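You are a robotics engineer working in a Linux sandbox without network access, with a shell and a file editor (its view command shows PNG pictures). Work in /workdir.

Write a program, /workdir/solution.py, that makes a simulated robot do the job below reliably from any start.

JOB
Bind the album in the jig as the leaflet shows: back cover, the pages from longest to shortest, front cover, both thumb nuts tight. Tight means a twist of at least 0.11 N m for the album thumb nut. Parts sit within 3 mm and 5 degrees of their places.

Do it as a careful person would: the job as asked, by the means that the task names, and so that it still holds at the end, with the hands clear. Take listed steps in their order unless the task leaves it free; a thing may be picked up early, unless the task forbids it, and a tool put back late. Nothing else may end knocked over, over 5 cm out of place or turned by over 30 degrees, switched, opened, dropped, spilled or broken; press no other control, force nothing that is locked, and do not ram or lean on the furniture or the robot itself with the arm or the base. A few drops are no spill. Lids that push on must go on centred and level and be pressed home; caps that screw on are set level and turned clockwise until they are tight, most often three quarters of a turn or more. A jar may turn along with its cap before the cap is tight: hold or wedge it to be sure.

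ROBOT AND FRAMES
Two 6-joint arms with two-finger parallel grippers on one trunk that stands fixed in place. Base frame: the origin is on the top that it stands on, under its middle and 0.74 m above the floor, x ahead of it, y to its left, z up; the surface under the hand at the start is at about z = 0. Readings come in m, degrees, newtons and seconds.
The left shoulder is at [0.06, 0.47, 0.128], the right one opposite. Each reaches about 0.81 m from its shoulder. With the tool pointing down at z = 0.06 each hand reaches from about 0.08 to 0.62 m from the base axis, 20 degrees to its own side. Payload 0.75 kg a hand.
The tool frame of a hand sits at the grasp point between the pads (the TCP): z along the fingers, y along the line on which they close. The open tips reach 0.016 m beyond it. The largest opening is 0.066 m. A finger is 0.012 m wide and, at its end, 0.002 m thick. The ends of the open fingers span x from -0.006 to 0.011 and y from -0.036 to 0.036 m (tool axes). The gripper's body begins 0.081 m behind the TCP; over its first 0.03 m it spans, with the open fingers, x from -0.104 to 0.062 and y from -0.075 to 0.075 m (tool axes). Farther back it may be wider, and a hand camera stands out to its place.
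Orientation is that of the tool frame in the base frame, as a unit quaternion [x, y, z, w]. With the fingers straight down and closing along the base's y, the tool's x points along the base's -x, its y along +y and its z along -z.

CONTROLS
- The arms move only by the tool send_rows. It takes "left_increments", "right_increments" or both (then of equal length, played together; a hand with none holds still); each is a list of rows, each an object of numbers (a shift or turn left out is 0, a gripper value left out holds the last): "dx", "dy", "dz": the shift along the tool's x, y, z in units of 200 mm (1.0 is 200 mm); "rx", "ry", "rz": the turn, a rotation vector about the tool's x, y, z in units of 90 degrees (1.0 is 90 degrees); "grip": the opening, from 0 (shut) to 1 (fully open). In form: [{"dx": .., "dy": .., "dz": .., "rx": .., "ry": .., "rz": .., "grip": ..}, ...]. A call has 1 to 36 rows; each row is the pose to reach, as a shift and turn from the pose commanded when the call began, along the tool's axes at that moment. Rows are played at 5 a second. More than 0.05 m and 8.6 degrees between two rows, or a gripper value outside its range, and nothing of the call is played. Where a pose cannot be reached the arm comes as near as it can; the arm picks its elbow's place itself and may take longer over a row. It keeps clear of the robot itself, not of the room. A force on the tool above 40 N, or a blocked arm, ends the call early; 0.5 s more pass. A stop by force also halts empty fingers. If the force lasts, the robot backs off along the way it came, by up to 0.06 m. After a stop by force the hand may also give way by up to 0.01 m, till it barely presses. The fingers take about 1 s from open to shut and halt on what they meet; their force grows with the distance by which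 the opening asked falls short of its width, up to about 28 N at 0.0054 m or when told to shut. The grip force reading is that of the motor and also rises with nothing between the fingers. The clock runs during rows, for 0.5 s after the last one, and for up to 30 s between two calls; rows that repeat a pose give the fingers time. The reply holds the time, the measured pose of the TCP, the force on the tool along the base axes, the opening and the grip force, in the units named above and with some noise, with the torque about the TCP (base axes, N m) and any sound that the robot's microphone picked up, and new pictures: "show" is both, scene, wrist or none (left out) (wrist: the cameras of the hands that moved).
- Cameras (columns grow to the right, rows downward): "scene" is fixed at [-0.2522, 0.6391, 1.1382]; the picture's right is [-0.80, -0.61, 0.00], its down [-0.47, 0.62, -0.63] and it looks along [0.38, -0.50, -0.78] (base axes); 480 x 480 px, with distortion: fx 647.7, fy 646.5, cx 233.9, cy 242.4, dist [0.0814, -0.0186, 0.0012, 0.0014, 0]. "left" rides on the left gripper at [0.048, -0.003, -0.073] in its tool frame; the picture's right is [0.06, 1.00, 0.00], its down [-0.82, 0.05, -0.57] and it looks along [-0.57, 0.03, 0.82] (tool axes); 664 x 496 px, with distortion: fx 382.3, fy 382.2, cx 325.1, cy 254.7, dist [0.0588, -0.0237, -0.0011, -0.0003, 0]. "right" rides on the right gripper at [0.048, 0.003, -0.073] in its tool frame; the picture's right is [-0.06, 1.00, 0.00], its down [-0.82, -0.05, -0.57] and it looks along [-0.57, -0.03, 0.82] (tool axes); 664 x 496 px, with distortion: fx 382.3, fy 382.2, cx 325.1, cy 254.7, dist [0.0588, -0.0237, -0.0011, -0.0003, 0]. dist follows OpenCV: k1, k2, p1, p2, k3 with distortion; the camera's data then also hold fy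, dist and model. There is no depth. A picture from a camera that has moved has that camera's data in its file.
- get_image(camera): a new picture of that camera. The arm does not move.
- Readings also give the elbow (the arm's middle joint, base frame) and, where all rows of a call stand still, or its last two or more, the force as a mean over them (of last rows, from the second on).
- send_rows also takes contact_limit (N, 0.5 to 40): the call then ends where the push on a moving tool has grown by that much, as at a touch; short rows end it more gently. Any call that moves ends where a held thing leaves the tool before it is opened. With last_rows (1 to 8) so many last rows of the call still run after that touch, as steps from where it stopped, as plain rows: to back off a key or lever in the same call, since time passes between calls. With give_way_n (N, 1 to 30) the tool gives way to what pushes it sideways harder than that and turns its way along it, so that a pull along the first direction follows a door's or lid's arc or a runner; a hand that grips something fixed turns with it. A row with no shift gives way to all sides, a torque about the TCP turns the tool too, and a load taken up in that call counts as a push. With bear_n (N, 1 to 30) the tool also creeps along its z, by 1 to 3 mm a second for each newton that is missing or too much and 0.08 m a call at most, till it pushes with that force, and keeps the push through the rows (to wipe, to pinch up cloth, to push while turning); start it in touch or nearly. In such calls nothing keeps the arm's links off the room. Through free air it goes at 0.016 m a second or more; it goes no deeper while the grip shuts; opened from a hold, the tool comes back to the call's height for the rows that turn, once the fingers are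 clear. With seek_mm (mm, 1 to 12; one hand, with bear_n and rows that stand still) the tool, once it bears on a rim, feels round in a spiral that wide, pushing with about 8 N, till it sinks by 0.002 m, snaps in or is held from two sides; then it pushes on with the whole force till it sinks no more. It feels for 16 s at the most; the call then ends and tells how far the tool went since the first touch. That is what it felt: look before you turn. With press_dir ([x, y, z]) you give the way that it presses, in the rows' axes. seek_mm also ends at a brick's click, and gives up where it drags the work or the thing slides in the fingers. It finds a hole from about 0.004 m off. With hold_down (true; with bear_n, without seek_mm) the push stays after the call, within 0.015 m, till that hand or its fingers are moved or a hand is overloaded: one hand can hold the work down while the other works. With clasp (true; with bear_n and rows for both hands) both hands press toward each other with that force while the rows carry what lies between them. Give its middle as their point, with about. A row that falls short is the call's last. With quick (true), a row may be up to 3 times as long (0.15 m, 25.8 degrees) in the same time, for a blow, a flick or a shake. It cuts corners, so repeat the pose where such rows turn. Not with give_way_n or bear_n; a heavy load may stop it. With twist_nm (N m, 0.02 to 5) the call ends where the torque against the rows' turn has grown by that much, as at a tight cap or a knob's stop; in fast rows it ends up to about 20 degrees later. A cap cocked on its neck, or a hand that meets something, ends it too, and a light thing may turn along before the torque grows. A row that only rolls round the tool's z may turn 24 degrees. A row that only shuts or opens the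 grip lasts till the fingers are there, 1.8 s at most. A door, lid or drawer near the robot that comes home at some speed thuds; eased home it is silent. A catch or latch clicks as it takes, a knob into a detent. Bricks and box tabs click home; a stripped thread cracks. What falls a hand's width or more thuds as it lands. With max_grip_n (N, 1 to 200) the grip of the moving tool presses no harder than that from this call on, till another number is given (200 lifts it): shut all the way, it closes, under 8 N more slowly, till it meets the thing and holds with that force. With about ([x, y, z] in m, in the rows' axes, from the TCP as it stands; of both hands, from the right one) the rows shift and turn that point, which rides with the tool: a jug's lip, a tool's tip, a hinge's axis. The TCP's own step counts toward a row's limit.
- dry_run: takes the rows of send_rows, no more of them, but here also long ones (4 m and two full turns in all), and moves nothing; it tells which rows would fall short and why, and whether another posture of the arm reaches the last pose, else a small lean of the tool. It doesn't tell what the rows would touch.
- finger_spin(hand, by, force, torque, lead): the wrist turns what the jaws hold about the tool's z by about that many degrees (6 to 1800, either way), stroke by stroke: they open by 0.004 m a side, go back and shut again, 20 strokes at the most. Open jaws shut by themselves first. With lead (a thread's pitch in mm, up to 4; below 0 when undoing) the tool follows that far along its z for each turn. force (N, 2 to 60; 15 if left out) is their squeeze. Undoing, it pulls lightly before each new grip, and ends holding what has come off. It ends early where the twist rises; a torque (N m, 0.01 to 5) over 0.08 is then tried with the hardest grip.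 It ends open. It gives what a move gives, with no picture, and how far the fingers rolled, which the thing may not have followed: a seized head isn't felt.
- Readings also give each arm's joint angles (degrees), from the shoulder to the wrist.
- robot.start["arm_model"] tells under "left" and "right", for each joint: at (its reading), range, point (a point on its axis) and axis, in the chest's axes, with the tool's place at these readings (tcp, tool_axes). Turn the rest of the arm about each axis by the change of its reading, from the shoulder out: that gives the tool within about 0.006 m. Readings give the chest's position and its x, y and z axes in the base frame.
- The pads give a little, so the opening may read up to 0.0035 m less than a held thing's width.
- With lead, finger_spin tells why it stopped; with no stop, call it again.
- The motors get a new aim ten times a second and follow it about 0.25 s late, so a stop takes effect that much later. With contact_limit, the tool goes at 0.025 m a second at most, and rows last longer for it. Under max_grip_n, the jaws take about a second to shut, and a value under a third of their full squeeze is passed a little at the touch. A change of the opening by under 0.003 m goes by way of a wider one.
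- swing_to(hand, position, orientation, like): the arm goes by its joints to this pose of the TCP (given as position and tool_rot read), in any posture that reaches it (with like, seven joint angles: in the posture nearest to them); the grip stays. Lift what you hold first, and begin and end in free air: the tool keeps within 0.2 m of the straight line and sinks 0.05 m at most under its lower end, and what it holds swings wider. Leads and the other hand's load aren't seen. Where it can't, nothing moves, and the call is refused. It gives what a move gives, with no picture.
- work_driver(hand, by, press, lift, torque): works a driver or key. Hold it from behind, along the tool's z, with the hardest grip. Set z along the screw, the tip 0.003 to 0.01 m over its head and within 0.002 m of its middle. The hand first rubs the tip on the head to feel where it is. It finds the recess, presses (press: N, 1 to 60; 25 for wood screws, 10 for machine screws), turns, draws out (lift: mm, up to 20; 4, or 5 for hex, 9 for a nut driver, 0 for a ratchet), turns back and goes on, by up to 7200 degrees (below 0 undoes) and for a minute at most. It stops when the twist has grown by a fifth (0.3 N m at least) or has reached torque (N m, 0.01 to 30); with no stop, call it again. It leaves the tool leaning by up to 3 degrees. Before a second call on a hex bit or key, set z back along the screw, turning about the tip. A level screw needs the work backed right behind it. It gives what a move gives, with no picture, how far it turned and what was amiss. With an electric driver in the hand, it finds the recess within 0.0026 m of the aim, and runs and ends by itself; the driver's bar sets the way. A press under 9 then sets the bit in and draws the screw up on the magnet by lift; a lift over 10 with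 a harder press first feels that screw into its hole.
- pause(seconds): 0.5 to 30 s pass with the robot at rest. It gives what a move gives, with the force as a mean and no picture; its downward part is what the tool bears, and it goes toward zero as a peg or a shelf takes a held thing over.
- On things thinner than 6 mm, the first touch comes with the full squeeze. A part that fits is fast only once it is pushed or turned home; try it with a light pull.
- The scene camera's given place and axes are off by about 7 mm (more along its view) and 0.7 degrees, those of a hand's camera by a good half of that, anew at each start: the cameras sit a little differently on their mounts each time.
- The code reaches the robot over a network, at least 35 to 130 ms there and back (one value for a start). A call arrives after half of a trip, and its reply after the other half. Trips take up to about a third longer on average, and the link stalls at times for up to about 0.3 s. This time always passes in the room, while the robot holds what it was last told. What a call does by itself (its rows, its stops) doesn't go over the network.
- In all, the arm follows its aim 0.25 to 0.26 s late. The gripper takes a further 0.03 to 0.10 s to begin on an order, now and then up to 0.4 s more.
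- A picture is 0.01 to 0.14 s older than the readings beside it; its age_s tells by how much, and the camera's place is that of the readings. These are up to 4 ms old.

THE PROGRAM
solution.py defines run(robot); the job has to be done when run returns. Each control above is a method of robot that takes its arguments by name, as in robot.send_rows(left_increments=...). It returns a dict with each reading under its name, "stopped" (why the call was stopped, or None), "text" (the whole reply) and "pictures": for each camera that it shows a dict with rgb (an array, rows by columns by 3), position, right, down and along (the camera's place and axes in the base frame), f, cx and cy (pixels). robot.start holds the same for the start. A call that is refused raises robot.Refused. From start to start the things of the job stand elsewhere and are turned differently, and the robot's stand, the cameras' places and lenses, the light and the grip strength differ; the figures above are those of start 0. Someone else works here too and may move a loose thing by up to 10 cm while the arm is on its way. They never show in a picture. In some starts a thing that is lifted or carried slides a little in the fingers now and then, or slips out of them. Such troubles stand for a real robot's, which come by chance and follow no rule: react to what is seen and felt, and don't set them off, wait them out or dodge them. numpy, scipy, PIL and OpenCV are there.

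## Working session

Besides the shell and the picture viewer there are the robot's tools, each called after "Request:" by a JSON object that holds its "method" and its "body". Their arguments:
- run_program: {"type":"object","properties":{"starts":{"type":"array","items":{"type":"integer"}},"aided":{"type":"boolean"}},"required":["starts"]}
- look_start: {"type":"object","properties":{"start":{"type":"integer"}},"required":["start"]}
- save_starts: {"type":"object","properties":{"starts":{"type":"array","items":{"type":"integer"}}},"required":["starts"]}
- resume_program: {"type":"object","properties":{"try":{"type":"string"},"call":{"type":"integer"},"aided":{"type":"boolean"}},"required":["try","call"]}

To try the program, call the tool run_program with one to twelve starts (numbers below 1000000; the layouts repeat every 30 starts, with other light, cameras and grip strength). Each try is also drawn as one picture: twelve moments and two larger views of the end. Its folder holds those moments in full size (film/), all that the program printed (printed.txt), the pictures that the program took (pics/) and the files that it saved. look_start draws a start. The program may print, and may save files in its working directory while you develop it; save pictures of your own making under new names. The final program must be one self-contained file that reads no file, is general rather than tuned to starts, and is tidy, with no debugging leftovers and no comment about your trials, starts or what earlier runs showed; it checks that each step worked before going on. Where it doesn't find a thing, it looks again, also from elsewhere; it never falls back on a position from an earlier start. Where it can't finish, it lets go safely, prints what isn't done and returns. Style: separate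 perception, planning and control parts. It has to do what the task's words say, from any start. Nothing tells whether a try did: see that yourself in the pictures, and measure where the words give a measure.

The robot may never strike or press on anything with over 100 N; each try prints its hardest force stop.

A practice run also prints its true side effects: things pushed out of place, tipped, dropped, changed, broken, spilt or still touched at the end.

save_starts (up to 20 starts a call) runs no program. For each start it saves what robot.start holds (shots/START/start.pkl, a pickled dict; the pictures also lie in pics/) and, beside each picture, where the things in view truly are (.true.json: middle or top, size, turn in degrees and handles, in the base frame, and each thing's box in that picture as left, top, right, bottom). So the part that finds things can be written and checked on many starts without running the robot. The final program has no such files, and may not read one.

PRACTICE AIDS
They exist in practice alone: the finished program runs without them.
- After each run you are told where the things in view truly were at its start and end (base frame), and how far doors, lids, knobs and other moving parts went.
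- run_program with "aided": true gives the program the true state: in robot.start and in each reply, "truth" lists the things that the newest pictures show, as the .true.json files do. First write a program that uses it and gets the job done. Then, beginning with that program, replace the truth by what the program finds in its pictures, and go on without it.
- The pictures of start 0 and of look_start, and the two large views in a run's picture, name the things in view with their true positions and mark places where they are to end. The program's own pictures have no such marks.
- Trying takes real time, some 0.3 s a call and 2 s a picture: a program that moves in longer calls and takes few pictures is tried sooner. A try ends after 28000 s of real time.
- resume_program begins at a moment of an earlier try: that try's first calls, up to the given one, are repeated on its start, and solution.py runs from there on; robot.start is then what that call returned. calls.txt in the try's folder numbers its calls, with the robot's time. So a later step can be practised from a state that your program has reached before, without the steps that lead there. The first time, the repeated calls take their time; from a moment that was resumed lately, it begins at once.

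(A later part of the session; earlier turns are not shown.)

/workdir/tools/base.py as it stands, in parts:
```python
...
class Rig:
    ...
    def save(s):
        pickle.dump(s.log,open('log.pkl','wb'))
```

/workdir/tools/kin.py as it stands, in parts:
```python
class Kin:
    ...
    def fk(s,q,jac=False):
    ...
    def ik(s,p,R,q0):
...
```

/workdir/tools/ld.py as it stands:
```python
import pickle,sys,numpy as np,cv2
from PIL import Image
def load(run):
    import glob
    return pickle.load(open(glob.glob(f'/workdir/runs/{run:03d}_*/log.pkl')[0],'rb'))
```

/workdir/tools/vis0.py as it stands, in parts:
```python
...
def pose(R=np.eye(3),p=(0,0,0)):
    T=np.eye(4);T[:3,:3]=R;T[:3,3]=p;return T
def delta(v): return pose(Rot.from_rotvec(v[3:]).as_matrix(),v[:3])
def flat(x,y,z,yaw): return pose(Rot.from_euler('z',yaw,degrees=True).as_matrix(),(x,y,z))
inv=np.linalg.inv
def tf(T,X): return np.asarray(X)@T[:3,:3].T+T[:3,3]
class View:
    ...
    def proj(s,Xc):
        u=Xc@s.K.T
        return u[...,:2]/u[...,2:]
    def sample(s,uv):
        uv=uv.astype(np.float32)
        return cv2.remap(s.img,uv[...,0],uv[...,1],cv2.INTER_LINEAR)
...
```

```bash
cd /workdir; python3 tools/cal1.py 006_start2 | grep ' b '; cat > tools/cal2.py <<'E'
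import sys; sys.path.insert(0,'/workdir/tools')
from vis0 import *
import pickle
exec(open('tools/kin.py').read())
np.set_printoptions(linewidth=200,suppress=True,precision=2)
for run in sys.argv[1:]:
  rec=pickle.load(open(f'runs/{run}/cal.pkl','rb')); d=pickle.load(open(f'shots/{run.split("start")[1]}/start.pkl','rb'))
  for h in('right','left'):
    k=Kin(d['arm_model'][h],np.array(d['chest position']))
    R=[r for r in rec if r[0]==h and r[1]=='big']
    for name,mask in (('world+mount',[1]*6+[1]*6+[0]*6),('joints+mount',[0,0,0,0,0,0]+[1]*6+[1]*6),('all',[1]*18)):
      mask=np.array(mask,bool)
      def res(y):
        x=np.zeros(18);x[mask]=y
        out=[]
        for _,_,q,Tt,_,_,_,Tr,T in R:
            a=pose(*k.fk(q)[::-1]); b=pose(*k.fk(q+np.degrees(x[12:]))[::-1])
            c=np.array([.3,.3*(1 if h=='left' else -1),0])
            W=pose(p=c)@delta(x[:6])@pose(p=-c)
            P=W@b@inv(a)@Tr@delta(x[6:12])
            M=inv(Tr)@Tt
            A=P@M;B=T@M
            out+=list((A[:3,3]-B[:3,3])/0.0004)+list(Rot.from_matrix(A[:3,:3]@B[:3,:3].T).as_rotvec(degrees=True)/0.15)
        return np.r_[out,y/0.1]
      r=least_squares(res,np.zeros(mask.sum()));x=np.zeros(18);x[mask]=r.x
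      e=r.fun[:-mask.sum()].reshape(-1,6)*([.4]*3+[.15]*3)
      print(run,h,name,'rms',np.sqrt((e**2).mean(0)),'W',x[:3]*1000,np.degrees(x[3:6]),'M',x[6:9]*1000,np.degrees(x[9:12]),'dq',np.degrees(x[12:]))
E
python3 tools/cal2.py 006_start19 006_start2
```

```text
0 r b 0.28 336 dp [-2.7  4.2  0.7] dR [-4.1 -2.8 -4.2] [32 20 77 11 99 32]
1 r b 0.37 192 dp [-2.4  5.9  3.9] dR [-1.8 -2.9 -3.6] [37 11 97  1 72 37]
2 r b 0.32 225 dp [-3.1  7.   4.2] dR [-1.1 -3.  -3.5] [ 45  11 100   0  68  45]
3 r b 0.19 228 dp [-2.3  5.6  4.1] dR [-1.6 -2.9 -3.3] [ 36   3 112   1  65  36]
4 r b 0.26 169 dp [-3.9  9.8  6.8] dR [ 0.9 -2.9 -2.7] [ 44   2 111 -17  54  53]
5 r b 0.14 207 dp [-1.5  3.6  4.1] dR [-1.6 -3.1 -3.7] [38 10 98  0 72 -7]
6 r b 0.19 192 dp [0.3 3.3 4.5] dR [-1.8 -3.3 -3.7] [ 38  10  98   0  72 -53]
7 r b 0.13 201 dp [-1.3  3.6  4.2] dR [-1.7 -3.1 -3.7] [38 10 98  0 72 -8]
8 r b 0.30 224 dp [-0.7  7.3  4.1] dR [-1.3 -2.5 -3.8] [38 10 98  0 72 82]
9 r b 0.22 216 dp [0.2 8.3 4.4] dR [-1.1 -3.  -3.7] [ 38  10  98   0  72 127]
10 r b 0.30 162 dp [-2.   7.1  3.9] dR [-1.8 -2.8 -3.3] [ 39  10 104   0  66  39]
26 l b 0.36 300 dp [-6.2  7.1 -2.5] dR [ 0.6  2.9 -3. ] [17  6 97  6 96 16]
27 l b 0.29 169 dp [-3.2  8.6 -7.2] dR [ 1.3  3.2 -2.6] [ 20  -3 115   0  68  20]
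28 l b 0.26 214 dp [-4.3  8.  -7.5] dR [ 0.9  2.8 -2.7] [ 16 -11 127   1  64  15]
29 l b 0.33 191 dp [-3.2  9.  -7.6] dR [ 2.3  2.9 -2.6] [ 30  -6 122   0  64  30]
30 l b 0.20 144 dp [  0.6  10.6 -11. ] dR [ 2.8  2.9 -1.6] [ 26 -14 129 -11  48  32]
31 l b 0.16 187 dp [-5.4  5.7 -6.9] dR [ 1.4  3.6 -2.6] [ 21  -4 116   0  68  65]
32 l b 0.17 185 dp [-5.1  1.8 -6.7] dR [ 0.9  3.8 -2.6] [ 21  -4 116   0  68 110]
33 l b 0.18 192 dp [-5.8  5.3 -6.6] dR [ 1.3  3.6 -2.5] [ 21  -4 116   0  68  66]
34 l b 0.43 177 dp [ 0.4  7.8 -7.1] dR [ 1.8  3.1 -2.5] [ 20  -4 116   0  68 -24]
35 l b 0.38 177 dp [ 3.   6.  -7.5] dR [ 1.4  2.7 -2.5] [ 20  -4 115   0  68 -70]
36 l b 0.26 176 dp [-3.6  8.9 -7. ] dR [ 1.3  3.1 -2.6] [ 22  -4 122   0  62  21]
006_start19 right world+mount rms [0.32 0.41 0.48 0.11 0.09 0.07] W [ 1.39  2.54 -0.11] [ 0.11 -0.76  0.32] M [5.67 1.81 5.13] [-0.19 -1.55  1.41] dq [0. 0. 0. 0. 0. 0.]
006_start19 right joints+mount rms [0.25 0.31 0.23 0.13 0.1  0.04] W [0. 0. 0.] [0. 0. 0.] M [4.21 1.22 5.53] [-0.19 -0.42 -0.21] dq [ 0.55 -0.31  0.18 -0.23 -0.63  2.3 ]
006_start19 right all rms [0.18 0.21 0.11 0.11 0.1  0.04] W [-1.85  2.34  4.45] [ 0.41 -0.64  0.06] M [5.09 1.06 5.98] [-0.18 -1.15  0.82] dq [ 0.11  0.87 -0.24 -0.35 -0.65  0.71]
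006_start19 left world+mount rms [1.07 1.91 1.64 0.35 0.3  0.31] W [11.12  3.72  2.39] [ 2.13 -2.92 -1.45] M [ 4.72 -1.91  2.77] [ 0.25 -2.62  3.58] dq [0. 0. 0. 0. 0. 0.]
006_start19 left joints+mount rms [0.56 0.34 0.31 0.25 0.33 0.11] W [0. 0. 0.] [0. 0. 0.] M [ 3.54 -2.49  2.77] [ 0.31 -1.56  2.22] dq [ 1.7   0.21 -0.15 -3.92 -0.56 -0.1 ]
006_start19 left all rms [0.42 0.26 0.23 0.19 0.29 0.12] W [-6.57 -0.4   4.47] [ 1.21  0.18 -0.24] M [ 3.34 -4.17  5.34] [ 0.33 -1.36  1.9 ] dq [ 0.31 -0.02  0.03 -3.23 -1.59 -1.8 ]
006_start2 right world+mount rms [0.87 1.78 1.89 0.38 0.12 0.38] W [ 8.31  1.01 -2.74] [-1.41 -2.96  1.56] M [ 4.96  1.66 -5.81] [ 0.18 -3.18  4.12] dq [0. 0. 0. 0. 0. 0.]
006_start2 right joints+mount rms [0.47 0.53 0.39 0.16 0.11 0.05] W [0. 0. 0.] [0. 0. 0.] M [ 1.83 -0.52 -3.37] [ 0.24 -1.24  1.33] dq [ 2.17 -0.32  0.11 -3.32 -1.21  5.07]
006_start2 right all rms [0.37 0.29 0.16 0.13 0.11 0.04] W [-10.37   5.74  -1.82] [-0.17  0.54  0.45] M [ 3.16 -0.42 -3.28] [ 0.24 -2.21  2.7 ] dq [ 0.63 -0.22 -0.57 -3.51 -1.21  2.37]
006_start2 left world+mount rms [0.62 0.79 1.76 0.34 0.24 0.24] W [-5.46  5.54  8.36] [1.16 2.92 0.74] M [ 6.59 -9.65 10.38] [ 0.14 -1.45  3.02] dq [0. 0. 0. 0. 0. 0.]
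006_start2 left joints+mount rms [0.36 0.65 0.77 0.25 0.21 0.06] W [0. 0. 0.] [0. 0. 0.] M [ 6.31 -6.48  6.02] [ 0.06 -1.34  2.67] dq [-0.59  1.59 -2.04 -0.04  3.77 -0.17]
006_start2 left all rms [0.39 0.44 0.29 0.2  0.21 0.06] W [9.42 2.15 1.96] [ 0.04 -0.72 -0.18] M [ 4.44 -6.23  5.42] [ 0.09 -0.19  1.01] dq [ 0.06  0.99 -0.66  0.29  3.62 -1.49]
```

```bash
cd /workdir; cat > tools/db.py <<'E'
import sys; sys.path.insert(0,'/workdir/tools')
from vis0 import *
import pickle
exec(open('tools/kin.py').read())
np.set_printoptions(linewidth=200,suppress=True,precision=2,floatmode='fixed',sign=' ')
run=sys.argv[1];h=sys.argv[2]
L=pickle.load(open(f'runs/{run}/log.pkl','rb')); d=pickle.load(open(f'shots/{run.split("start")[1]}/start.pkl','rb'))
k=Kin(d['arm_model'][h],np.array(d['chest position']))
prev=k.at
for tag,r,c in L:
    if h not in r['pictures']: continue
    q=np.array(r[h+'_joint angles'])[k.idx]
    qm,_=k.ik(np.array(r[h+'_position']),Rot.from_quat(r[h+'_tool_rot']).as_matrix(),q)
    qc,_=k.ik(*c[h],q)
    print(tag[0],'moved',np.clip(qm-prev,-9,9),'cmd-meas',qc-qm)
    prev=qm
E
python3 tools/db.py 006_start19 left; python3 tools/db.py 006_start2 right
```

```text
b moved [-9.00 -9.00  9.00  9.00 -9.00 -9.00] cmd-meas [-0.02 -0.46 -0.07 -0.14  0.59 -0.12]
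b moved [ 6.29 -7.89  9.00 -9.00 -9.00  6.88] cmd-meas [ 0.27 -0.45  0.47 -0.52 -0.02  0.33]
b moved [-0.17 -8.58  9.00  0.03 -5.90 -0.23] cmd-meas [ 0.36 -0.34  0.67 -0.54 -0.17  0.48]
b moved [ 9.00  8.86 -9.00 -0.31  2.01  9.00] cmd-meas [ 0.16  1.33 -1.48 -0.22  0.43  0.02]
b moved [-0.06 -7.88  8.47 -9.00 -9.00  9.00] cmd-meas [ 0.01  0.05 -0.08 -0.51 -0.06  0.27]
b moved [-8.20  6.18 -9.00  9.00  9.00  9.00] cmd-meas [-0.37  0.95 -1.02 -0.03  0.43  0.12]
b moved [-0.31  0.15 -0.27  0.33  0.11  9.00] cmd-meas [-0.06  0.79 -0.73 -0.37  0.29  0.55]
b moved [-0.04  0.15 -0.20  0.06  0.08 -9.00] cmd-meas [-0.03  0.65 -0.55 -0.41  0.24 -0.07]
b moved [-0.00  0.04 -0.05 -0.17  0.15 -9.00] cmd-meas [-0.01  0.62 -0.52 -0.29  0.14 -0.40]
b moved [-0.07 -0.06  0.06 -0.08 -0.23 -9.00] cmd-meas [ 0.06  0.68 -0.57 -0.25  0.35 -0.50]
b moved [ 1.71  0.02  6.33  0.35 -6.55  9.00] cmd-meas [ 0.61  0.45 -0.40 -0.53  0.61  0.85]
s moved [ 0.20  0.03  0.11 -0.27  0.11  0.43] cmd-meas [-0.06  0.90 -1.13 -0.26  0.65 -0.05]
s moved [-0.22  0.18 -0.57 -0.09  0.31 -0.29] cmd-meas [-0.30  1.19 -1.19 -0.17  0.48 -0.23]
s moved [-0.64  0.47 -0.66  0.01  0.19 -0.64] cmd-meas [-0.12  1.20 -1.17 -0.18  0.45 -0.05]
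s moved [-0.01  0.04 -0.05 -0.00  0.01 -0.01] cmd-meas [ 0.35  0.69 -0.49 -0.18  0.28  0.42]
s moved [ 0.58 -0.10  0.47 -0.00 -0.37  0.58] cmd-meas [ 0.23  0.32 -0.33 -0.17  0.50  0.31]
s moved [ 0.44 -0.15  0.34  0.09 -0.12  0.52] cmd-meas [ 0.26 -0.01 -0.06 -0.26  0.48  0.26]
s moved [-0.02 -0.40  0.52  0.01  0.04 -0.03] cmd-meas [-0.16 -0.10  0.07 -0.26  0.28 -0.16]
s moved [-0.31 -0.48  0.71  0.00 -0.23 -0.43] cmd-meas [-0.30 -0.11 -0.00 -0.27  0.37 -0.18]
s moved [-0.44 -0.56  0.74  0.00 -0.18 -0.55] cmd-meas [-0.33 -0.05 -0.11 -0.27  0.40 -0.09]
s moved [ 0.30 -0.01 -0.33 -0.10  0.09  0.58] cmd-meas [ 0.29  0.95 -1.05 -0.17  0.60  0.25]
s moved [ 0.44  0.44 -0.46 -0.00  0.02  0.44] cmd-meas [ 0.30  1.00 -1.24 -0.17  0.73  0.26]
s moved [ 0.09  0.10 -1.21  0.02  1.92  0.09] cmd-meas [ 0.21  0.25 -0.87 -0.19  0.30  0.17]
s moved [ 0.07 -0.28 -0.77 -0.08  1.30  0.10] cmd-meas [ 0.14 -0.09 -0.98 -0.11  0.50  0.07]
s moved [-0.02  0.01  0.14  0.05 -1.36 -0.04] cmd-meas [ 0.16  0.52 -0.23 -0.16  0.36  0.12]
s moved [-0.03  0.26  0.70  0.07 -1.53 -0.07] cmd-meas [ 0.19  0.92 -0.10 -0.23  0.40  0.18]
b moved [-9.00 -2.02  9.00  9.00 -4.43 -9.00] cmd-meas [ 0.11  0.33  0.54 -0.46  0.19 -0.30]
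b moved [ 4.87 -8.30  9.00 -9.00 -9.00  4.23] cmd-meas [ 0.48 -0.71  0.45 -0.79 -0.18  0.61]
b moved [ 8.44 -0.20  3.49 -0.35 -3.97  8.40] cmd-meas [ 0.18  0.15  0.09 -0.43  0.00  0.34]
b moved [-8.98 -8.40  9.00  0.17 -3.01 -8.73] cmd-meas [-0.21 -0.54  0.47 -0.60 -0.10 -0.30]
b moved [ 7.41 -0.60 -0.83 -9.00 -9.00  9.00] cmd-meas [ 0.48  0.18 -0.52 -0.58 -0.26  0.31]
b moved [-6.02  7.97 -9.00  9.00  9.00 -9.00] cmd-meas [-0.36  0.51 -0.63 -0.15  0.04 -0.54]
b moved [-0.30  0.10 -0.13  0.30 -0.00 -9.00] cmd-meas [-0.06  0.41 -0.50 -0.48  0.02  0.17]
b moved [ 0.02 -0.02 -0.06 -0.10 -0.06  9.00] cmd-meas [-0.08  0.43 -0.44 -0.35  0.10  0.57]
b moved [ 0.01  0.13 -0.11 -0.01 -0.22  9.00] cmd-meas [-0.09  0.30 -0.33 -0.29  0.28  0.49]
b moved [-0.10  0.01 -0.04  0.18  0.29  9.00] cmd-meas [ 0.01  0.28 -0.29 -0.48 -0.05  0.81]
b moved [ 1.50 -0.10  6.68 -0.13 -6.54 -9.00] cmd-meas [ 0.33 -0.33  0.17 -0.35  0.13 -0.10]
s moved [ 0.01  0.00 -0.03 -0.00  0.02 -0.22] cmd-meas [-0.06  0.20 -0.55 -0.35  0.32 -0.25]
s moved [-0.17  0.09 -0.53  0.12  0.21 -0.56] cmd-meas [-0.26  0.64 -0.78 -0.47  0.34 -0.07]
s moved [-0.35  0.55 -0.66  0.00  0.11 -0.35] cmd-meas [-0.27  0.62 -0.89 -0.47  0.46 -0.08]
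s moved [-0.03  0.02 -0.02  0.00  0.01 -0.03] cmd-meas [ 0.12  0.07 -0.10 -0.47  0.22  0.31]
s moved [-0.01 -0.00  0.42 -0.04 -0.10  0.01] cmd-meas [ 0.50 -0.46  0.23 -0.43  0.10  0.67]
s moved [ 0.55 -0.51  0.81 -0.10 -0.23  0.59] cmd-meas [ 0.32 -0.48  0.17 -0.34  0.11  0.46]
s moved [ 0.49 -0.03  0.02  0.00  0.01  0.49] cmd-meas [ 0.29 -0.02 -0.46 -0.34  0.28  0.43]
s moved [ 0.41 -0.01 -0.29  0.02  0.15  0.29] cmd-meas [ 0.33  0.44 -0.79 -0.35  0.32  0.59]
s moved [ 0.46  0.14 -0.62 -0.07  0.22  0.61] cmd-meas [ 0.32  0.74 -0.80 -0.29  0.28  0.43]
s moved [-0.17  0.05  0.39  0.07 -0.19 -0.20] cmd-meas [-0.42 -0.19  0.06 -0.35  0.10 -0.27]
s moved [-0.56 -0.28  0.56 -0.02 -0.12 -0.56] cmd-meas [-0.31 -0.35  0.11 -0.34  0.04 -0.17]
s moved [-0.02 -0.49 -0.06  0.01  1.28 -0.13] cmd-meas [-0.30 -0.46 -0.66 -0.35  0.19 -0.04]
s moved [ 0.06 -0.52 -0.64 -0.10  1.24  0.11] cmd-meas [-0.36 -0.50 -0.89 -0.25  0.39 -0.15]
s moved [-0.08 -0.09  0.08  0.14 -1.28 -0.14] cmd-meas [-0.28  0.16 -0.10 -0.38  0.23 -0.01]
s moved [-0.02  0.31  0.36 -0.02 -1.25 -0.02] cmd-meas [-0.26  0.45  0.37 -0.36  0.05  0.00]
```

```bash
cd /workdir; cat > tools/cal3.py <<'E'
import sys; sys.path.insert(0,'/workdir/tools')
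from vis0 import *
import pickle
exec(open('tools/kin.py').read())
def calib(run,h):
    rec=pickle.load(open(f'runs/{run}/cal.pkl','rb')); d=pickle.load(open(f'shots/{run.split("start")[1]}/start.pkl','rb'))
    k=Kin(d['arm_model'][h],np.array(d['chest position']))
    R=[r for r in rec if r[0]==h and r[1]=='big']
    def pred(x,q,Tr):
        a=pose(*k.fk(q)[::-1]); b=pose(*k.fk(q+np.degrees(x[12:]))[::-1])
        c=np.array([.3,.3*(1 if h=='left' else -1),0])
        return pose(p=c)@delta(x[:6])@pose(p=-c)@b@inv(a)@Tr@delta(x[6:12])
    def res(x):
        out=[]
        for _,_,q,Tt,_,_,_,Tr,T in R:
            M=inv(Tr)@Tt;A=pred(x,q,Tr)@M;B=T@M
            out+=list((A[:3,3]-B[:3,3])/0.0004)+list(Rot.from_matrix(A[:3,:3]@B[:3,:3].T).as_rotvec(degrees=True)/0.15)
        return np.r_[out,x/np.r_[[.002]*3,[.003]*3,[.005]*3,[.05]*3,[.05]*6]]
    x=least_squares(res,np.zeros(18)).x
    return lambda r:pred(x,np.array(r[h+'_joint angles'])[k.idx],View(r['pictures'][h]).T)
E
cat > tools/jig1.py <<'E'
exec(open('tools/cal3.py').read())
from ld import load
from PIL import Image
f=calib('006_start19','right'); L=load(5)
J=flat(0.285,-0.08,0,-90)
# hand-picked corners: (picture, u, v, name)
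pts=[(3,128,95,'wo+-'),(3,165,259,'wo++'),(3,620,38,'wo--'),(3,139,84,'b+-'),(3,600,32,'b--'),(3,163,135,'bed+-'),(3,583,91,'bed--'),
(5,163,59,'wo+-'),(5,453,28,'wo++'),(5,283,456,'wo--'),(5,419,452,'wo-+'),(5,314,438,'bed--'),(5,385,436,'bed-+'),(5,163,40,'b+-'),(5,461,8,'b++'),(5,424,424,'b-+'),
(6,275,389,'wo--'),(6,408,385,'wo-+'),(6,305,370,'bed--'),(6,374,368,'bed-+'),(6,414,368,'b-+'),
(7,235,296,'wo--'),(7,438,285,'wo-+'),(7,279,264,'bed--'),(7,387,260,'bed-+')]
V={i:View(L[i][1]['pictures']['right']) for i in range(3,9)}
T={i:inv(J)@f(L[i][1]) for i in V}
def X(n,g):
    d={'wo':g[0:3],'b':[.1,.042,g[3]],'bed':g[4:7]}[n[:-2]]
    return np.array([-d[0] if n[-2]=='+' else d[0],d[1] if n[-1]=='+' else -d[1],d[2]])*[-1,1,1]
def res(x):
    out=[]
    for i,u,v,n in pts:
        p=L[i][1]['pictures']['right']
        uv=cv2.undistortPoints(np.array([[[u,v]]],float),V[i].K,np.array(p['dist']),P=V[i].K)[0,0]
        out+=list(V[i].proj(tf(inv(T[i]@delta(x[7+6*(i-3):13+6*(i-3)])),X(n,x[:7])))-uv)
    return np.r_[out,(x[2]-0.027)/0.0002,x[7:]/np.tile([.002]*3+[.006]*3,6)]
r=least_squares(res,np.r_[.098,.038,.027,.006,.088,.02,.018,np.zeros(36)],loss='soft_l1')
print(r.x[:7]*1000,np.round(r.fun[:50],1))
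T={i:T[i]@delta(r.x[7+6*(i-3):13+6*(i-3)]) for i in V}
pickle.dump(T,open('view/jigT.pkl','wb'))
ims=[]
for i,xs in ((5,(0.07,0.105)),(7,(-0.105,-0.07)),(3,(-0.105,-0.07)),(3,(0.07,0.105))):
    gx,gy=np.meshgrid(np.arange(xs[0],xs[1]-1e-6,1e-4),np.arange(0.045,-0.045,-1e-4))
    im=V[i].sample(V[i].proj(tf(inv(T[i]),np.dstack([gx,gy,gx*0+0.027]))))
    im=np.clip(im*1.4,0,255).astype(np.uint8); im[::50,::5]=(0,255,255); im[::5,::50]=(0,255,255)
    ims.append(im)
Image.fromarray(np.hstack(ims)).save('view/m.png')
E
python3 tools/jig1.py
```

```text
[100.24599546 -36.5747943   26.95478713   4.28417695  90.64091094
 -19.07874827  22.72999611] [ 2.430e+01  8.020e+01 -4.790e+01 -2.570e+02 -7.600e+00  9.060e+01
  7.000e-01 -8.200e+01 -3.700e+00 -9.210e+01  7.000e+00  1.300e+00
  1.300e+00  6.000e-01  2.700e+00 -4.000e-01 -1.400e+00  2.000e-01
  2.100e+00  1.000e-01 -8.000e-01  1.200e+00  8.000e-01  1.000e-01
 -4.000e-01  4.000e-01  2.825e+02 -2.050e+01 -2.789e+02  3.960e+01
 -1.417e+02 -5.400e+00  2.000e-01  1.300e+00  0.000e+00  1.300e+00
  4.000e-01 -1.000e-01  3.000e-01 -5.000e-01 -1.402e+02 -2.900e+00
 -2.000e-01 -6.000e-01  3.000e-01  7.000e-01  2.000e-01  1.000e+00
 -4.000e-01 -8.000e-01]
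```

View /workdir/view/m.png

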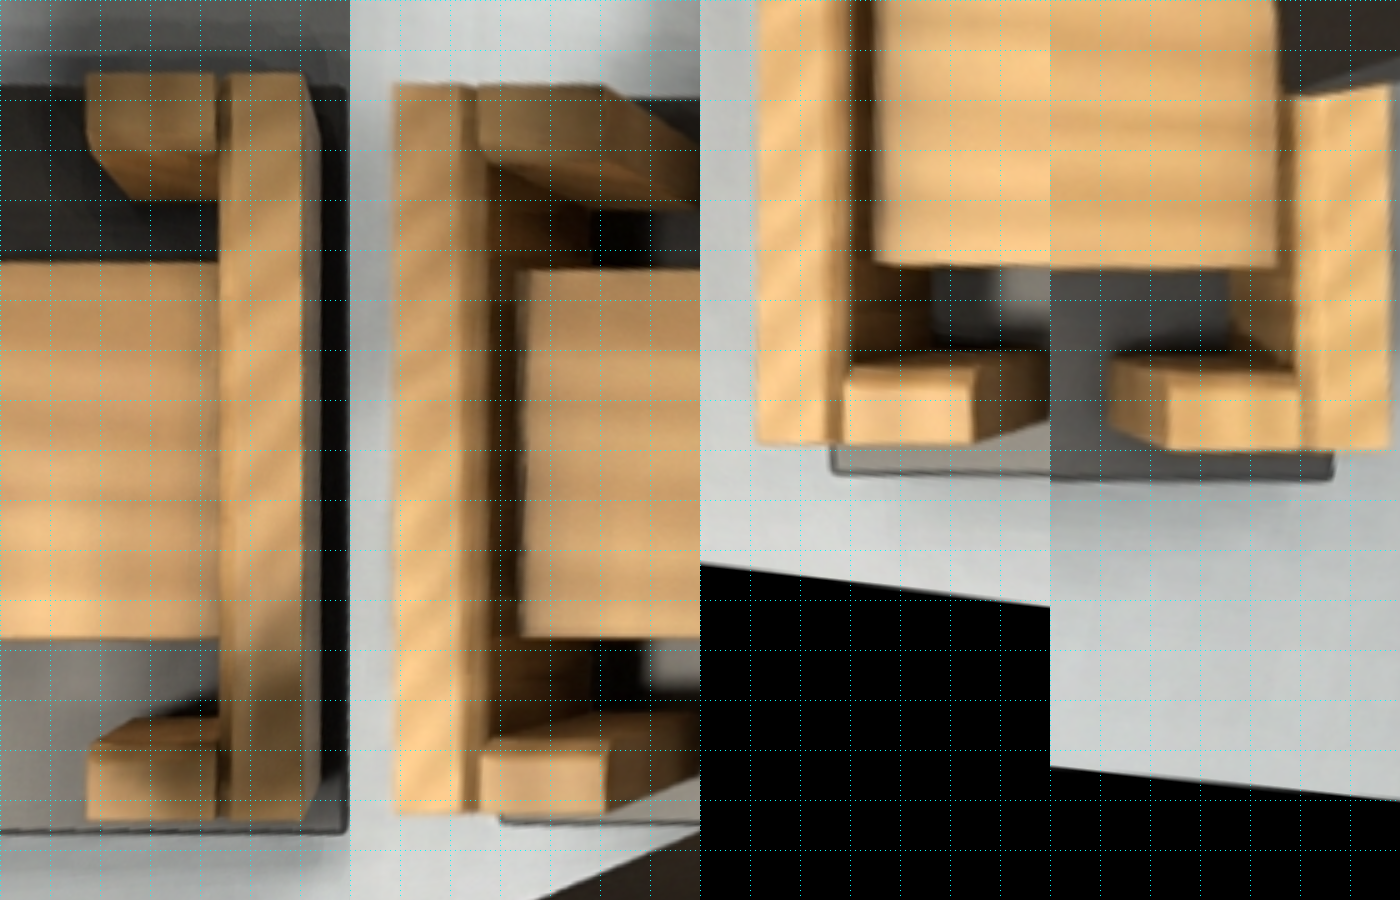

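```bash
cd /workdir; python3 - <<'E'
s=open('tools/jig1.py').read()
s=s.replace("""    return np.array([-d[0] if n[-2]=='+' else d[0],d[1] if n[-1]=='+' else -d[1],d[2]])*[-1,1,1]""","""    return np.array([d[0] if n[-2]=='+' else -d[0],d[1] if n[-1]=='+' else -d[1],d[2]])""")
s=s.replace("X(n,x[:7])))-uv)","X(n,x[:7])*[1,1 if i==3 else -1,1]))-uv)")
s=s.replace("print(r.x","np.set_printoptions(suppress=True,precision=2);print(r.x")
open('tools/jig1.py','w').write(s)
E
python3 tools/jig1.py
```

```text
[97.32 36.03 26.94  9.22 88.25 18.96 22.73] [-0.6 -1.1  0.6 -0.2  0.3  0.1  0.2  0.6 -0.1 -0.3 -0.3  0.4 -0.   0.4
  0.4 -0.  -0.   0.2  0.9 -0.3 -0.3  1.  -0.3 -0.1 -0.   0.2 -0.4  0.3
  0.1 -0.7 -0.3 -0.2 -0.3  0.4  0.   0.5 -0.2 -0.5  0.5 -0.8 -0.1  0.3
 -0.2 -0.9  0.2  0.3 -0.   1.5 -0.1 -0.3]
```

View /workdir/view/m.png

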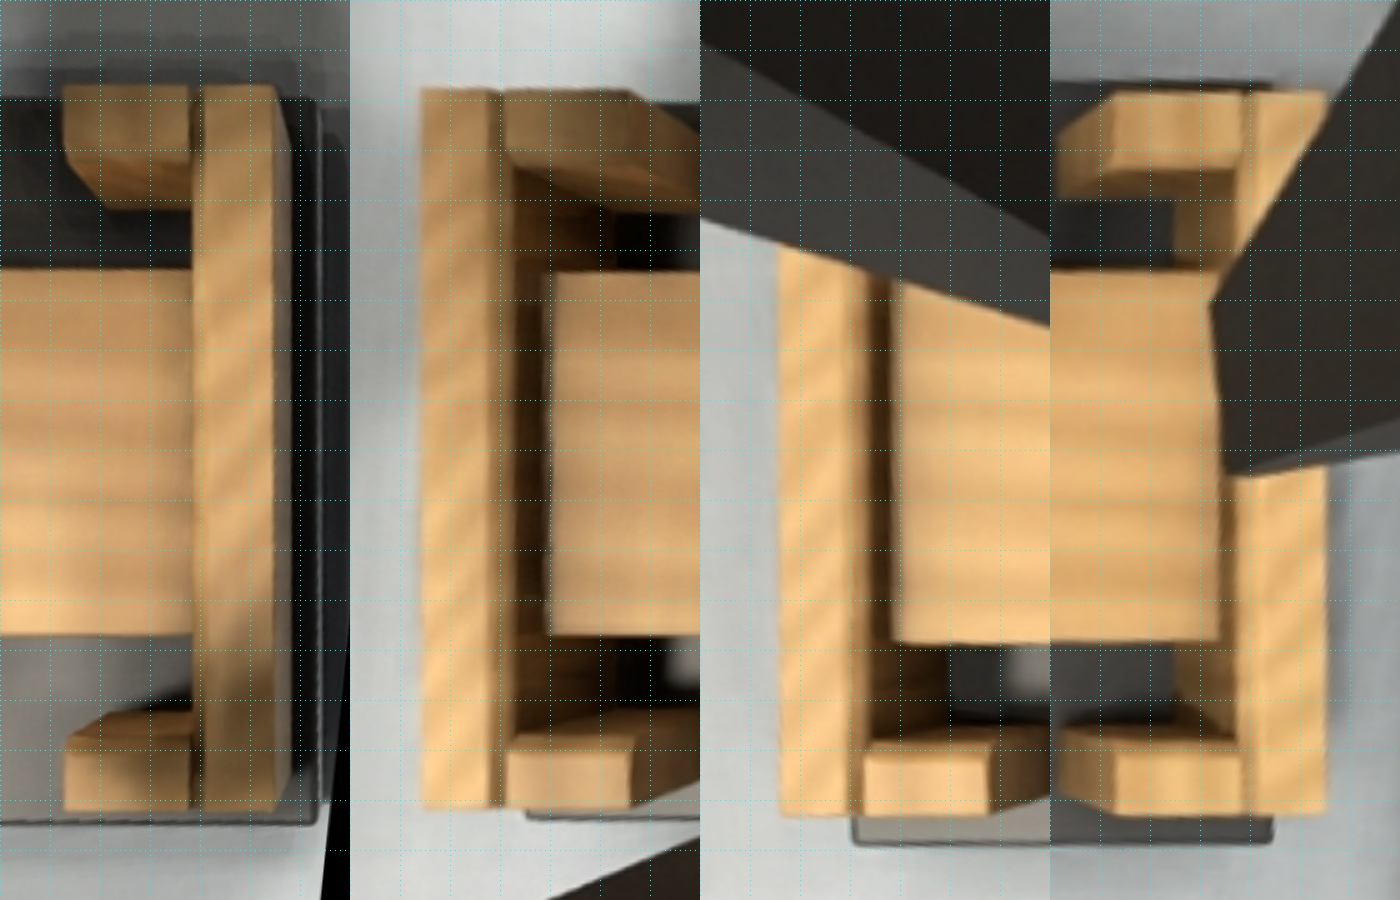

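```bash
cd /workdir; mkdir -p src; cat > src/10_geometry.py <<'E'
import numpy as np
import cv2
from scipy.optimize import least_squares
from scipy.spatial.transform import Rotation

MM = 0.001
DEG = np.pi / 180


# ======================================================================================
# Geometry: poses are 4 x 4 matrices, lengths in metres, angles in radians
# ======================================================================================

def pose(rot=None, pos=(0, 0, 0)):
    t = np.eye(4)
    if rot is not None:
        t[:3, :3] = rot
    t[:3, 3] = pos
    return t


def shift(x=0.0, y=0.0, z=0.0):
    return pose(None, (x, y, z))


def turn(axis, angle):
    c, s = np.cos(angle), np.sin(angle)
    i, j = {"x": (1, 2), "y": (2, 0), "z": (0, 1)}[axis]
    t = np.eye(4)
    t[i, i], t[i, j], t[j, i], t[j, j] = c, -s, s, c
    return t


def level(x, y, z, heading):
    return shift(x, y, z) @ turn("z", heading)


def step(v):
    """The pose that is shifted by v[:3] and turned by the rotation vector v[3:]."""
    return pose(cv2.Rodrigues(np.array(v[3:6], float))[0], v[:3])


def unstep(t):
    return np.r_[t[:3, 3], Rotation.from_matrix(t[:3, :3]).as_rotvec()]


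def inv(t):
    return pose(t[:3, :3].T, -t[:3, :3].T @ t[:3, 3])


def apply(t, points):
    return np.asarray(points, float) @ t[:3, :3].T + t[:3, 3]


def heading_of(t):
    return np.arctan2(t[1, 0], t[0, 0])


def lean_of(t):
    return np.arccos(np.clip(t[2, 2], -1, 1))


def wrap(angle):
    return (angle + np.pi) % (2 * np.pi) - np.pi


def distance(a, b):
    return np.linalg.norm(a[:3, 3] - b[:3, 3])


DOWN = turn("y", np.pi)


def hand_pose(pos, heading, pitch=0.0):
    """Fingers down, the camera facing along the heading; a pitch swings the fingers that way."""
    return level(*pos, heading) @ turn("y", -pitch) @ DOWN


class Kinematics:
    """Closed-form model of one arm, with the link lengths and joint senses of its arm_model."""

    JOINTS = [0, 1, 3, 4, 5, 6]

    def __init__(self, model, chest):
        at = np.array(model["at"])[self.JOINTS] * DEG
        points = np.array(model["point"])[self.JOINTS] + chest
        axes = np.array(model["axis"])[self.JOINTS]
        tcp = np.array(model["tcp"]) + chest
        for k in range(6):
            back = shift(*points[k]) @ step(np.r_[0, 0, 0, -at[k] * axes[k] / np.linalg.norm(axes[k])]) \
                @ shift(*-points[k])
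            points[k + 1:], tcp = apply(back, points[k + 1:]), apply(back, tcp)
            axes[k + 1:] = axes[k + 1:] @ back[:3, :3].T
        self.sense = np.sign(axes[range(6), [2, 1, 1, 2, 1, 2]])
        self.limits = np.array(model["range"])[self.JOINTS] * DEG
        self.shoulder = points[1]
        self.upper = np.hypot(*(points[2] - points[1])[[0, 2]])
        self.crook = np.arctan2(*(points[2] - points[1])[[0, 2]])
        self.fore = np.linalg.norm(points[4] - points[2])
        self.hand = np.linalg.norm(tcp - points[4])

    def forward(self, q):
        a = q * self.sense
        return (shift(*self.shoulder) @ turn("z", a[0]) @ turn("y", a[1] + self.crook) @ shift(z=self.upper)
                @ turn("y", a[2] - self.crook) @ shift(z=self.fore)
                @ turn("z", a[3]) @ turn("y", a[4]) @ turn("z", a[5]) @ shift(z=self.hand))

    def inverse(self, t):
        """The elbow-up joint angles of a pose, or None beyond the arm's length."""
        w = t[:3, 3] - self.hand * t[:3, 2] - self.shoulder
        span = np.linalg.norm(w)
        cos_bend = (span ** 2 - self.upper ** 2 - self.fore ** 2) / (2 * self.upper * self.fore)
        if abs(cos_bend) >= 1:
            return None
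        bend = np.arccos(cos_bend)
        swing = np.arctan2(w[1], w[0])
        lift = (np.arctan2(np.hypot(w[0], w[1]), w[2]) - self.crook
                - np.arctan2(self.fore * np.sin(bend), self.upper + self.fore * cos_bend))
        r = inv(turn("z", swing) @ turn("y", lift + bend + self.crook)) @ t
        wrist = [np.arctan2(r[1, 2], r[0, 2]), np.arccos(np.clip(r[2, 2], -1, 1)), np.arctan2(r[2, 1], -r[2, 0])]
        return np.r_[swing, lift, bend + self.crook, wrist] * self.sense
E
cat > tools/ex2.py <<'E'
import pickle,time
PLAY=np.array([0.28,0.5,0.5,0.15,0.12,0.3])*DEG
class Arm:
    def __init__(s,robot,h):
        s.r=robot;s.h=h;s.k=Kinematics(robot.start['arm_model'][h],np.array(robot.start['chest position']))
        s.last=robot.start;s.u=np.zeros(6);s.log=[]
    def q(s):
        return s.k.inverse(pose(Rotation.from_quat(s.last[s.h+'_tool_rot']).as_matrix(),s.last[s.h+'_position']))
    def go(s,T,grip=None,hold=1,stepl=0.04,**kw):
        q0=s.q();qt=s.k.inverse(T);d=qt-q0
        act=np.abs(d)>np.array([.02,.03,.03,.08,.08,.1])*DEG
        u1=np.where(act,np.sign(d)*PLAY,s.u)
        c0=q0+s.u;c1=np.where(act,qt,q0)+u1
        v=unstep(inv(s.k.forward(c0))@s.k.forward(c1))
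        n=int(max(1,np.ceil(np.linalg.norm(v[:3])/stepl),np.ceil(np.linalg.norm(v[3:])/(8*DEG))))
        rows=[]
        for f in list(np.arange(1,n+1)/n)+[1]*hold:
            row=dict(zip(['dx','dy','dz','rx','ry','rz'],map(float,np.r_[v[:3]/0.2,v[3:]/(np.pi/2)]*f)))
            if grip is not None: row['grip']=grip
            rows.append(row)
        s.last=s.r.send_rows(**{s.h+'_increments':rows},**kw)
        raw=c1-s.q()
        s.u=np.clip(raw,-PLAY,PLAY)
        s.log.append(s.last)
        return raw
    def err(s,T):
        A=s.k.forward(s.q())
        return np.r_[(A[:3,3]-T[:3,3])*1000,Rotation.from_matrix(A[:3,:3]@T[:3,:3].T).as_rotvec(degrees=True)]
def run(robot):
    np.set_printoptions(linewidth=200,suppress=True,precision=2,floatmode='fixed',sign=' ')
    f=open('out.txt','w'); t0=time.time()
    a=Arm(robot,'right')
    T=hand_pose((0.15,-0.1,0.12),0)
    a.go(T)
    for g in (1,0.85,0.6,0.35,0.1,1):
        a.go(T,grip=g,hold=5,show='wrist')
    print('time',time.time()-t0,file=f); t0=time.time()
    for p in [(0.28,-0.05,0.1),(0.28,-0.05,0.07),(0.281,-0.049,0.06),(0.28,-0.05,0.05),(0.3,0.03,0.1),(0.3,0.04,0.07),(0.298,0.039,0.07),(0.298,0.039,0.045),(0.2,-0.25,0.1),(0.2,-0.25,0.05)]:
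        T=hand_pose(p,0.5)
        print(p,file=f)
        for i in range(4):
            raw=a.go(T); print('  ',a.err(T),raw/DEG,a.last['right_ft_force'],file=f)
        if p[2]==0.05:
            for i in range(3):
                a.last=robot.pause(seconds=2); print('  pause',a.err(T),file=f)
    print('time',time.time()-t0,a.last['t'],file=f)
    pickle.dump(a.log,open('log.pkl','wb'))
E
cat src/10_geometry.py tools/ex2.py > solution.py; python3 - <<'E'
exec(open('/workdir/src/10_geometry.py').read())
import pickle
d=pickle.load(open('/workdir/shots/19/start.pkl','rb'))
for h in('left','right'):
    k=Kinematics(d['arm_model'][h],np.array(d['chest position']))
    print(vars(k)); q=np.array(d[h+'_joint angles'])[k.JOINTS]*DEG; print(k.forward(q)[:3,3],d[h+'_position'],k.inverse(k.forward(q))/DEG,q/DEG)
E
```

```text
{'sense': array([-1.,  1.,  1., -1.,  1., -1.]), 'limits': array([[-3.05432619,  3.05432619],
       [-1.81514242,  1.22173048],
       [ 0.03490659,  3.10668607],
       [-3.05432619,  3.05432619],
       [-1.83259571,  2.19911486],
       [-3.05432619,  3.05432619]]), 'shoulder': array([0.0601, 0.47  , 0.1278]), 'upper': np.float64(0.3058814095553198), 'crook': np.float64(0.19585461999544884), 'fore': np.float64(0.2999676149078277), 'hand': np.float64(0.19975772784946827)}
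[0.3505647  0.03223258 0.21133751] [0.3506, 0.0325, 0.2117] [5.640e+01 4.360e+01 2.550e+01 1.000e-01 1.123e+02 5.600e+01] [5.640e+01 4.360e+01 2.550e+01 1.000e-01 1.123e+02 5.600e+01]
{'sense': array([1., 1., 1., 1., 1., 1.]), 'limits': array([[-3.05432619,  3.05432619],
       [-1.81514242,  1.22173048],
       [ 0.03490659,  3.10668607],
       [-3.05432619,  3.05432619],
       [-1.83259571,  2.19911486],
       [-3.05432619,  3.05432619]]), 'shoulder': array([ 0.0601, -0.47  ,  0.1278]), 'upper': np.float64(0.3058434397137947), 'crook': np.float64(0.19587205233591978), 'fore': np.float64(0.30009581803767615), 'hand': np.float64(0.19973975411882586)}
[ 0.42389314 -0.34331382  0.21441232] [0.4238, -0.3436, 0.2147] [ 1.92000000e+01  5.70000000e+00  8.55000000e+01 -1.00215869e-17
  8.99000000e+01  1.88000000e+01] [19.2  5.7 85.5  0.  89.9 18.8]
```

Request:
{"method": "run_program", "body": {"starts": [19]}}

```text
start 19: the program ran to its end; ended at 66 s after 53 calls; force stops 8, the hardest at 58 N; side effects: none; picture: runs/007_start19/film.png
truly, at the start (base frame, m): binding jig middle [0.285, -0.08, 0.013], turned -90.0 degrees; album back cover middle [0.31, 0.097, 0.034], turned -6.0 degrees; album page middle [0.324, -0.398, 0.018], turned -4.0 degrees; album page middle [0.334, -0.246, 0.018], turned -4.0 degrees; album page middle [0.335, 0.323, 0.018], turned -6.0 degrees; album page middle [0.319, -0.473, 0.018], turned -4.0 degrees; album page middle [0.329, -0.322, 0.018], turned -4.0 degrees; album page middle [0.318, 0.172, 0.018], turned -6.0 degrees; album front cover middle [0.326, 0.248, 0.018], turned -6.0 degrees; album thumb nut middle [0.193, 0.148, 0.013], turned -96.0 degrees; album thumb nut middle [0.21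, -0.276, 0.013], turned -94.0 degrees; second album board middle [0.302, -0.358, 0.008], turned -94.0 degrees; album leaflet middle [0.567, -0.065, 0.133], turned -87.0 degrees; first album board middle [0.297, 0.213, 0.008], turned -96.0 degrees
truly, at the end (base frame, m): binding jig middle [0.285, -0.08, 0.013], turned -90.0 degrees; album back cover middle [0.31, 0.097, 0.034], turned -6.0 degrees; album page middle [0.324, -0.398, 0.018], turned -4.0 degrees; album page middle [0.334, -0.246, 0.018], turned -4.0 degrees; album page middle [0.335, 0.323, 0.018], turned -6.0 degrees; album page middle [0.319, -0.473, 0.018], turned -4.0 degrees; album page middle [0.329, -0.322, 0.018], turned -4.0 degrees; album page middle [0.318, 0.172, 0.018], turned -6.0 degrees; album front cover middle [0.326, 0.248, 0.018], turned -6.0 degrees; album thumb nut middle [0.193, 0.148, 0.013], turned -96.0 degrees; album thumb nut middle [0.21, -0.276, 0.013], turned -94.0 degrees; second album board middle [0.302, -0.358, 0.008], turned -94.0 degrees; album leaflet middle [0.567, -0.065, 0.133], turned -87.0 degrees; first album board middle [0.297, 0.213, 0.008], turned -96.0 degrees
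```

```bash
cd /workdir; cat runs/007*/out.txt
```

```text
time 25.139368295669556
(0.28, -0.05, 0.1)
   [-9.80  0.30 -1.50 -0.62  1.02  0.06] [-1.09  0.55 -0.89 -0.80 -0.56 -0.88] [-11.9, -14.9, -0.4]
   [-5.40  2.70 -2.40 -0.53  0.69  0.31] [-0.85 -0.15  0.08 -0.53 -0.84 -0.47] [-14.9, -17.0, -3.9]
   [-1.90  3.30 -3.40 -0.11 -0.03  0.79] [-0.70 -1.13  0.86 -0.07  0.06  0.05] [-6.5, 0.9, -0.4]
   [-2.00  2.80 -1.00  0.20 -0.30  1.26] [-0.72 -0.64  0.53  0.03  0.54  1.07] [-7.3, 2.6, -1.3]
(0.28, -0.05, 0.07)
   [ 3.30  5.10  8.30  1.17 -0.88  0.31] [-0.31  0.82  1.61  0.40 -0.11  0.50] [-8.0, -1.3, 6.1]
   [ 6.00 -6.00 -6.50 -0.95  0.47 -1.10] [ 0.69 -0.16  0.28  0.18 -0.30  0.16] [-5.7, -0.3, -0.4]
   [ 6.50 -6.10 -7.20 -0.73  0.52 -1.10] [ 1.37 -1.12 -0.92 -0.01  0.03 -0.27] [-4.0, -2.9, -5.7]
   [ 6.80 -6.20 -7.00 -0.89  0.25 -0.88] [ 1.27 -1.13 -0.87  0.07  0.21 -0.26] [-0.3, -2.2, -8.9]
(0.281, -0.049, 0.06)
   [ 4.40 -3.50  2.40 -0.22 -0.06 -0.99] [ 0.88  0.74  0.58  0.31 -0.61 -0.69] [-0.2, -3.4, -3.1]
   [-0.60  1.30  1.30  0.42 -0.25 -0.16] [ 0.13  0.74  0.36  0.18  0.27 -0.62] [-0.3, -3.6, -1.9]
   [-1.30  1.70  1.90  0.22  0.06  0.17] [-0.45  0.57 -0.24 -0.04 -0.05 -0.24] [-3.2, -6.9, -3.8]
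   [-0.60  2.10  0.30  0.42 -0.25  0.90] [-0.47  0.54  0.49 -0.13  0.33  0.40] [0.3, 2.4, 0.0]
(0.28, -0.05, 0.05)
   [ 1.90  2.60  5.30  0.70 -0.89  0.79] [-0.41  0.96  0.80  0.34  0.15  0.77] [0.4, 0.4, 1.7]
   [-0.90  0.10  0.40  0.22  0.06  0.06] [-0.32  0.70  0.25 -0.02  0.35  0.39] [-0.2, 0.0, 2.8]
   [ 0.30  0.30  0.00  0.08  0.14 -0.05] [-0.20  0.43 -0.38 -0.32  0.08  0.31] [-5.1, -7.5, -0.3]
   [-0.30 -0.00 -0.10 -0.30 -0.20 -0.05] [ 0.12 -0.60  0.64  0.19 -0.11 -0.04] [2.6, 4.6, -0.7]
  pause [-0.50 -0.20 -0.20 -0.30 -0.20 -0.05]
  pause [-0.80 -0.40 -0.20 -0.30 -0.20  0.06]
  pause [-0.90 -0.60  0.00 -0.30 -0.20  0.06]
(0.3, 0.03, 0.1)
   [-11.10 -29.30 -19.20  -0.31   0.28  -0.52] [  0.62   8.37 -18.43   0.03   9.78   0.14] [-4.0, -8.3, -2.4]
   [-11.10 -29.40 -19.10  -0.31   0.28  -0.52] [  0.62   8.39 -18.45  -0.27   9.78  -0.46] [-5.5, -11.3, -2.6]
   [-11.00 -29.40 -19.10  -0.31   0.28  -0.52] [  0.63   8.38 -18.43  -0.27   9.77  -0.45] [-3.8, -10.1, -2.8]
   [-11.00 -29.30 -19.10  -0.31   0.28  -0.52] [  0.63   8.36 -18.40  -0.27   9.76  -0.45] [-4.8, -9.3, -2.7]
(0.3, 0.04, 0.07)
   [-10.90 -39.30  10.90  -0.31   0.28  -0.52] [  1.08  11.64 -18.77  -0.27   6.86   0.59] [-4.2, -10.1, -2.6]
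   [-10.80 -39.30  10.90  -0.31   0.28  -0.52] [  1.09  11.62 -18.75  -0.27   6.85   0.60] [-4.9, -9.0, -2.0]
   [-10.80 -39.20  10.80  -0.31   0.28  -0.52] [  1.08  11.60 -18.73  -0.27   6.85   0.60] [-4.1, -8.3, -2.3]
   [-10.70 -39.20  10.80  -0.31   0.28  -0.52] [  1.09  11.59 -18.71  -0.27   6.84   0.61] [-3.6, -9.0, -2.5]
(0.298, 0.039, 0.07)
   [ -8.70 -38.10  10.80  -0.31   0.28  -0.52] [  1.23  10.97 -17.55  -0.27   6.30   0.75] [-4.4, -8.5, -1.5]
   [ -8.60 -38.10  10.80  -0.31   0.28  -0.52] [  1.24  10.96 -17.53  -0.27   6.29   0.76] [-4.1, -7.2, -1.7]
   [ -8.60 -38.10  10.80  -0.31   0.28  -0.52] [  1.24  10.96 -17.53  -0.27   6.29   0.76] [-3.8, -8.6, -2.1]
   [ -8.40 -37.80  10.90  -0.31   0.28  -0.52] [  1.24  10.88 -17.37  -0.27   6.21   0.76] [-2.3, -7.3, -1.2]
(0.298, 0.039, 0.045)
   [ -8.40 -37.80  35.80  -0.31   0.28  -0.52] [  1.24  11.58 -13.92  -0.27   2.06   0.76] [-4.6, -8.2, -2.1]
   [ -8.30 -37.80  35.80  -0.31   0.28  -0.52] [  1.25  11.57 -13.90  -0.27   2.05   0.77] [-4.0, -7.6, -1.3]
   [ -8.20 -37.70  35.80  -0.31   0.28  -0.52] [  1.26  11.54 -13.84  -0.27   2.02   0.78] [-4.0, -7.8, -1.3]
   [ -8.20 -37.70  35.80  -0.31   0.28  -0.52] [  1.26  11.54 -13.84  -0.27   2.02   0.78] [-4.1, -8.1, -1.6]
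(0.2, -0.25, 0.1)
   [ 27.20 180.80 -22.20   0.64  -0.19   9.16] [-10.04 -32.31  36.41  -0.28  -3.56  -0.85] [-1.5, -3.7, -1.3]
   [ -7.30 152.90 -19.20   1.59  -0.66  14.06] [-13.10 -24.86  25.85  -0.29   0.60   1.01] [-2.0, -3.2, -1.9]
   [-29.00 131.90 -13.00   3.16  -1.21  18.42] [-15.05 -18.86  18.80  -0.55   3.53   4.14] [0.3, -1.2, -0.6]
   [-41.70 108.60  -9.00   2.80  -1.19  20.89] [-15.96 -14.26  13.75  -0.41   3.65   5.63] [-1.4, 2.3, -1.0]
(0.2, -0.25, 0.05)
   [-41.80 104.00  31.30   4.21  -2.50  21.70] [-16.04  -7.55  15.73   0.17  -3.44   6.08] [-1.1, -4.6, -3.6]
   [-45.10  95.20  30.10   5.66  -3.08  21.95] [-16.05  -5.18  12.49   0.27  -1.02   6.43] [-2.5, -4.0, -2.9]
   [-48.70  84.50  26.80   5.84  -3.27  22.61] [-16.16  -3.42   9.68   0.35   0.27   6.94] [-1.9, -2.3, -3.4]
   [-46.60  77.40  23.20   6.23  -3.41  22.35] [-15.32  -2.49   7.78   0.17   1.89   7.62] [-0.8, -1.2, -3.1]
  pause [-46.70  78.70  24.20   6.37  -3.50  22.50]
  pause [-46.30  78.50  24.50   6.18  -3.66  22.60]
  pause [-46.50  78.50  24.40   6.18  -3.66  22.60]
time 80.87184357643127 65.8
```

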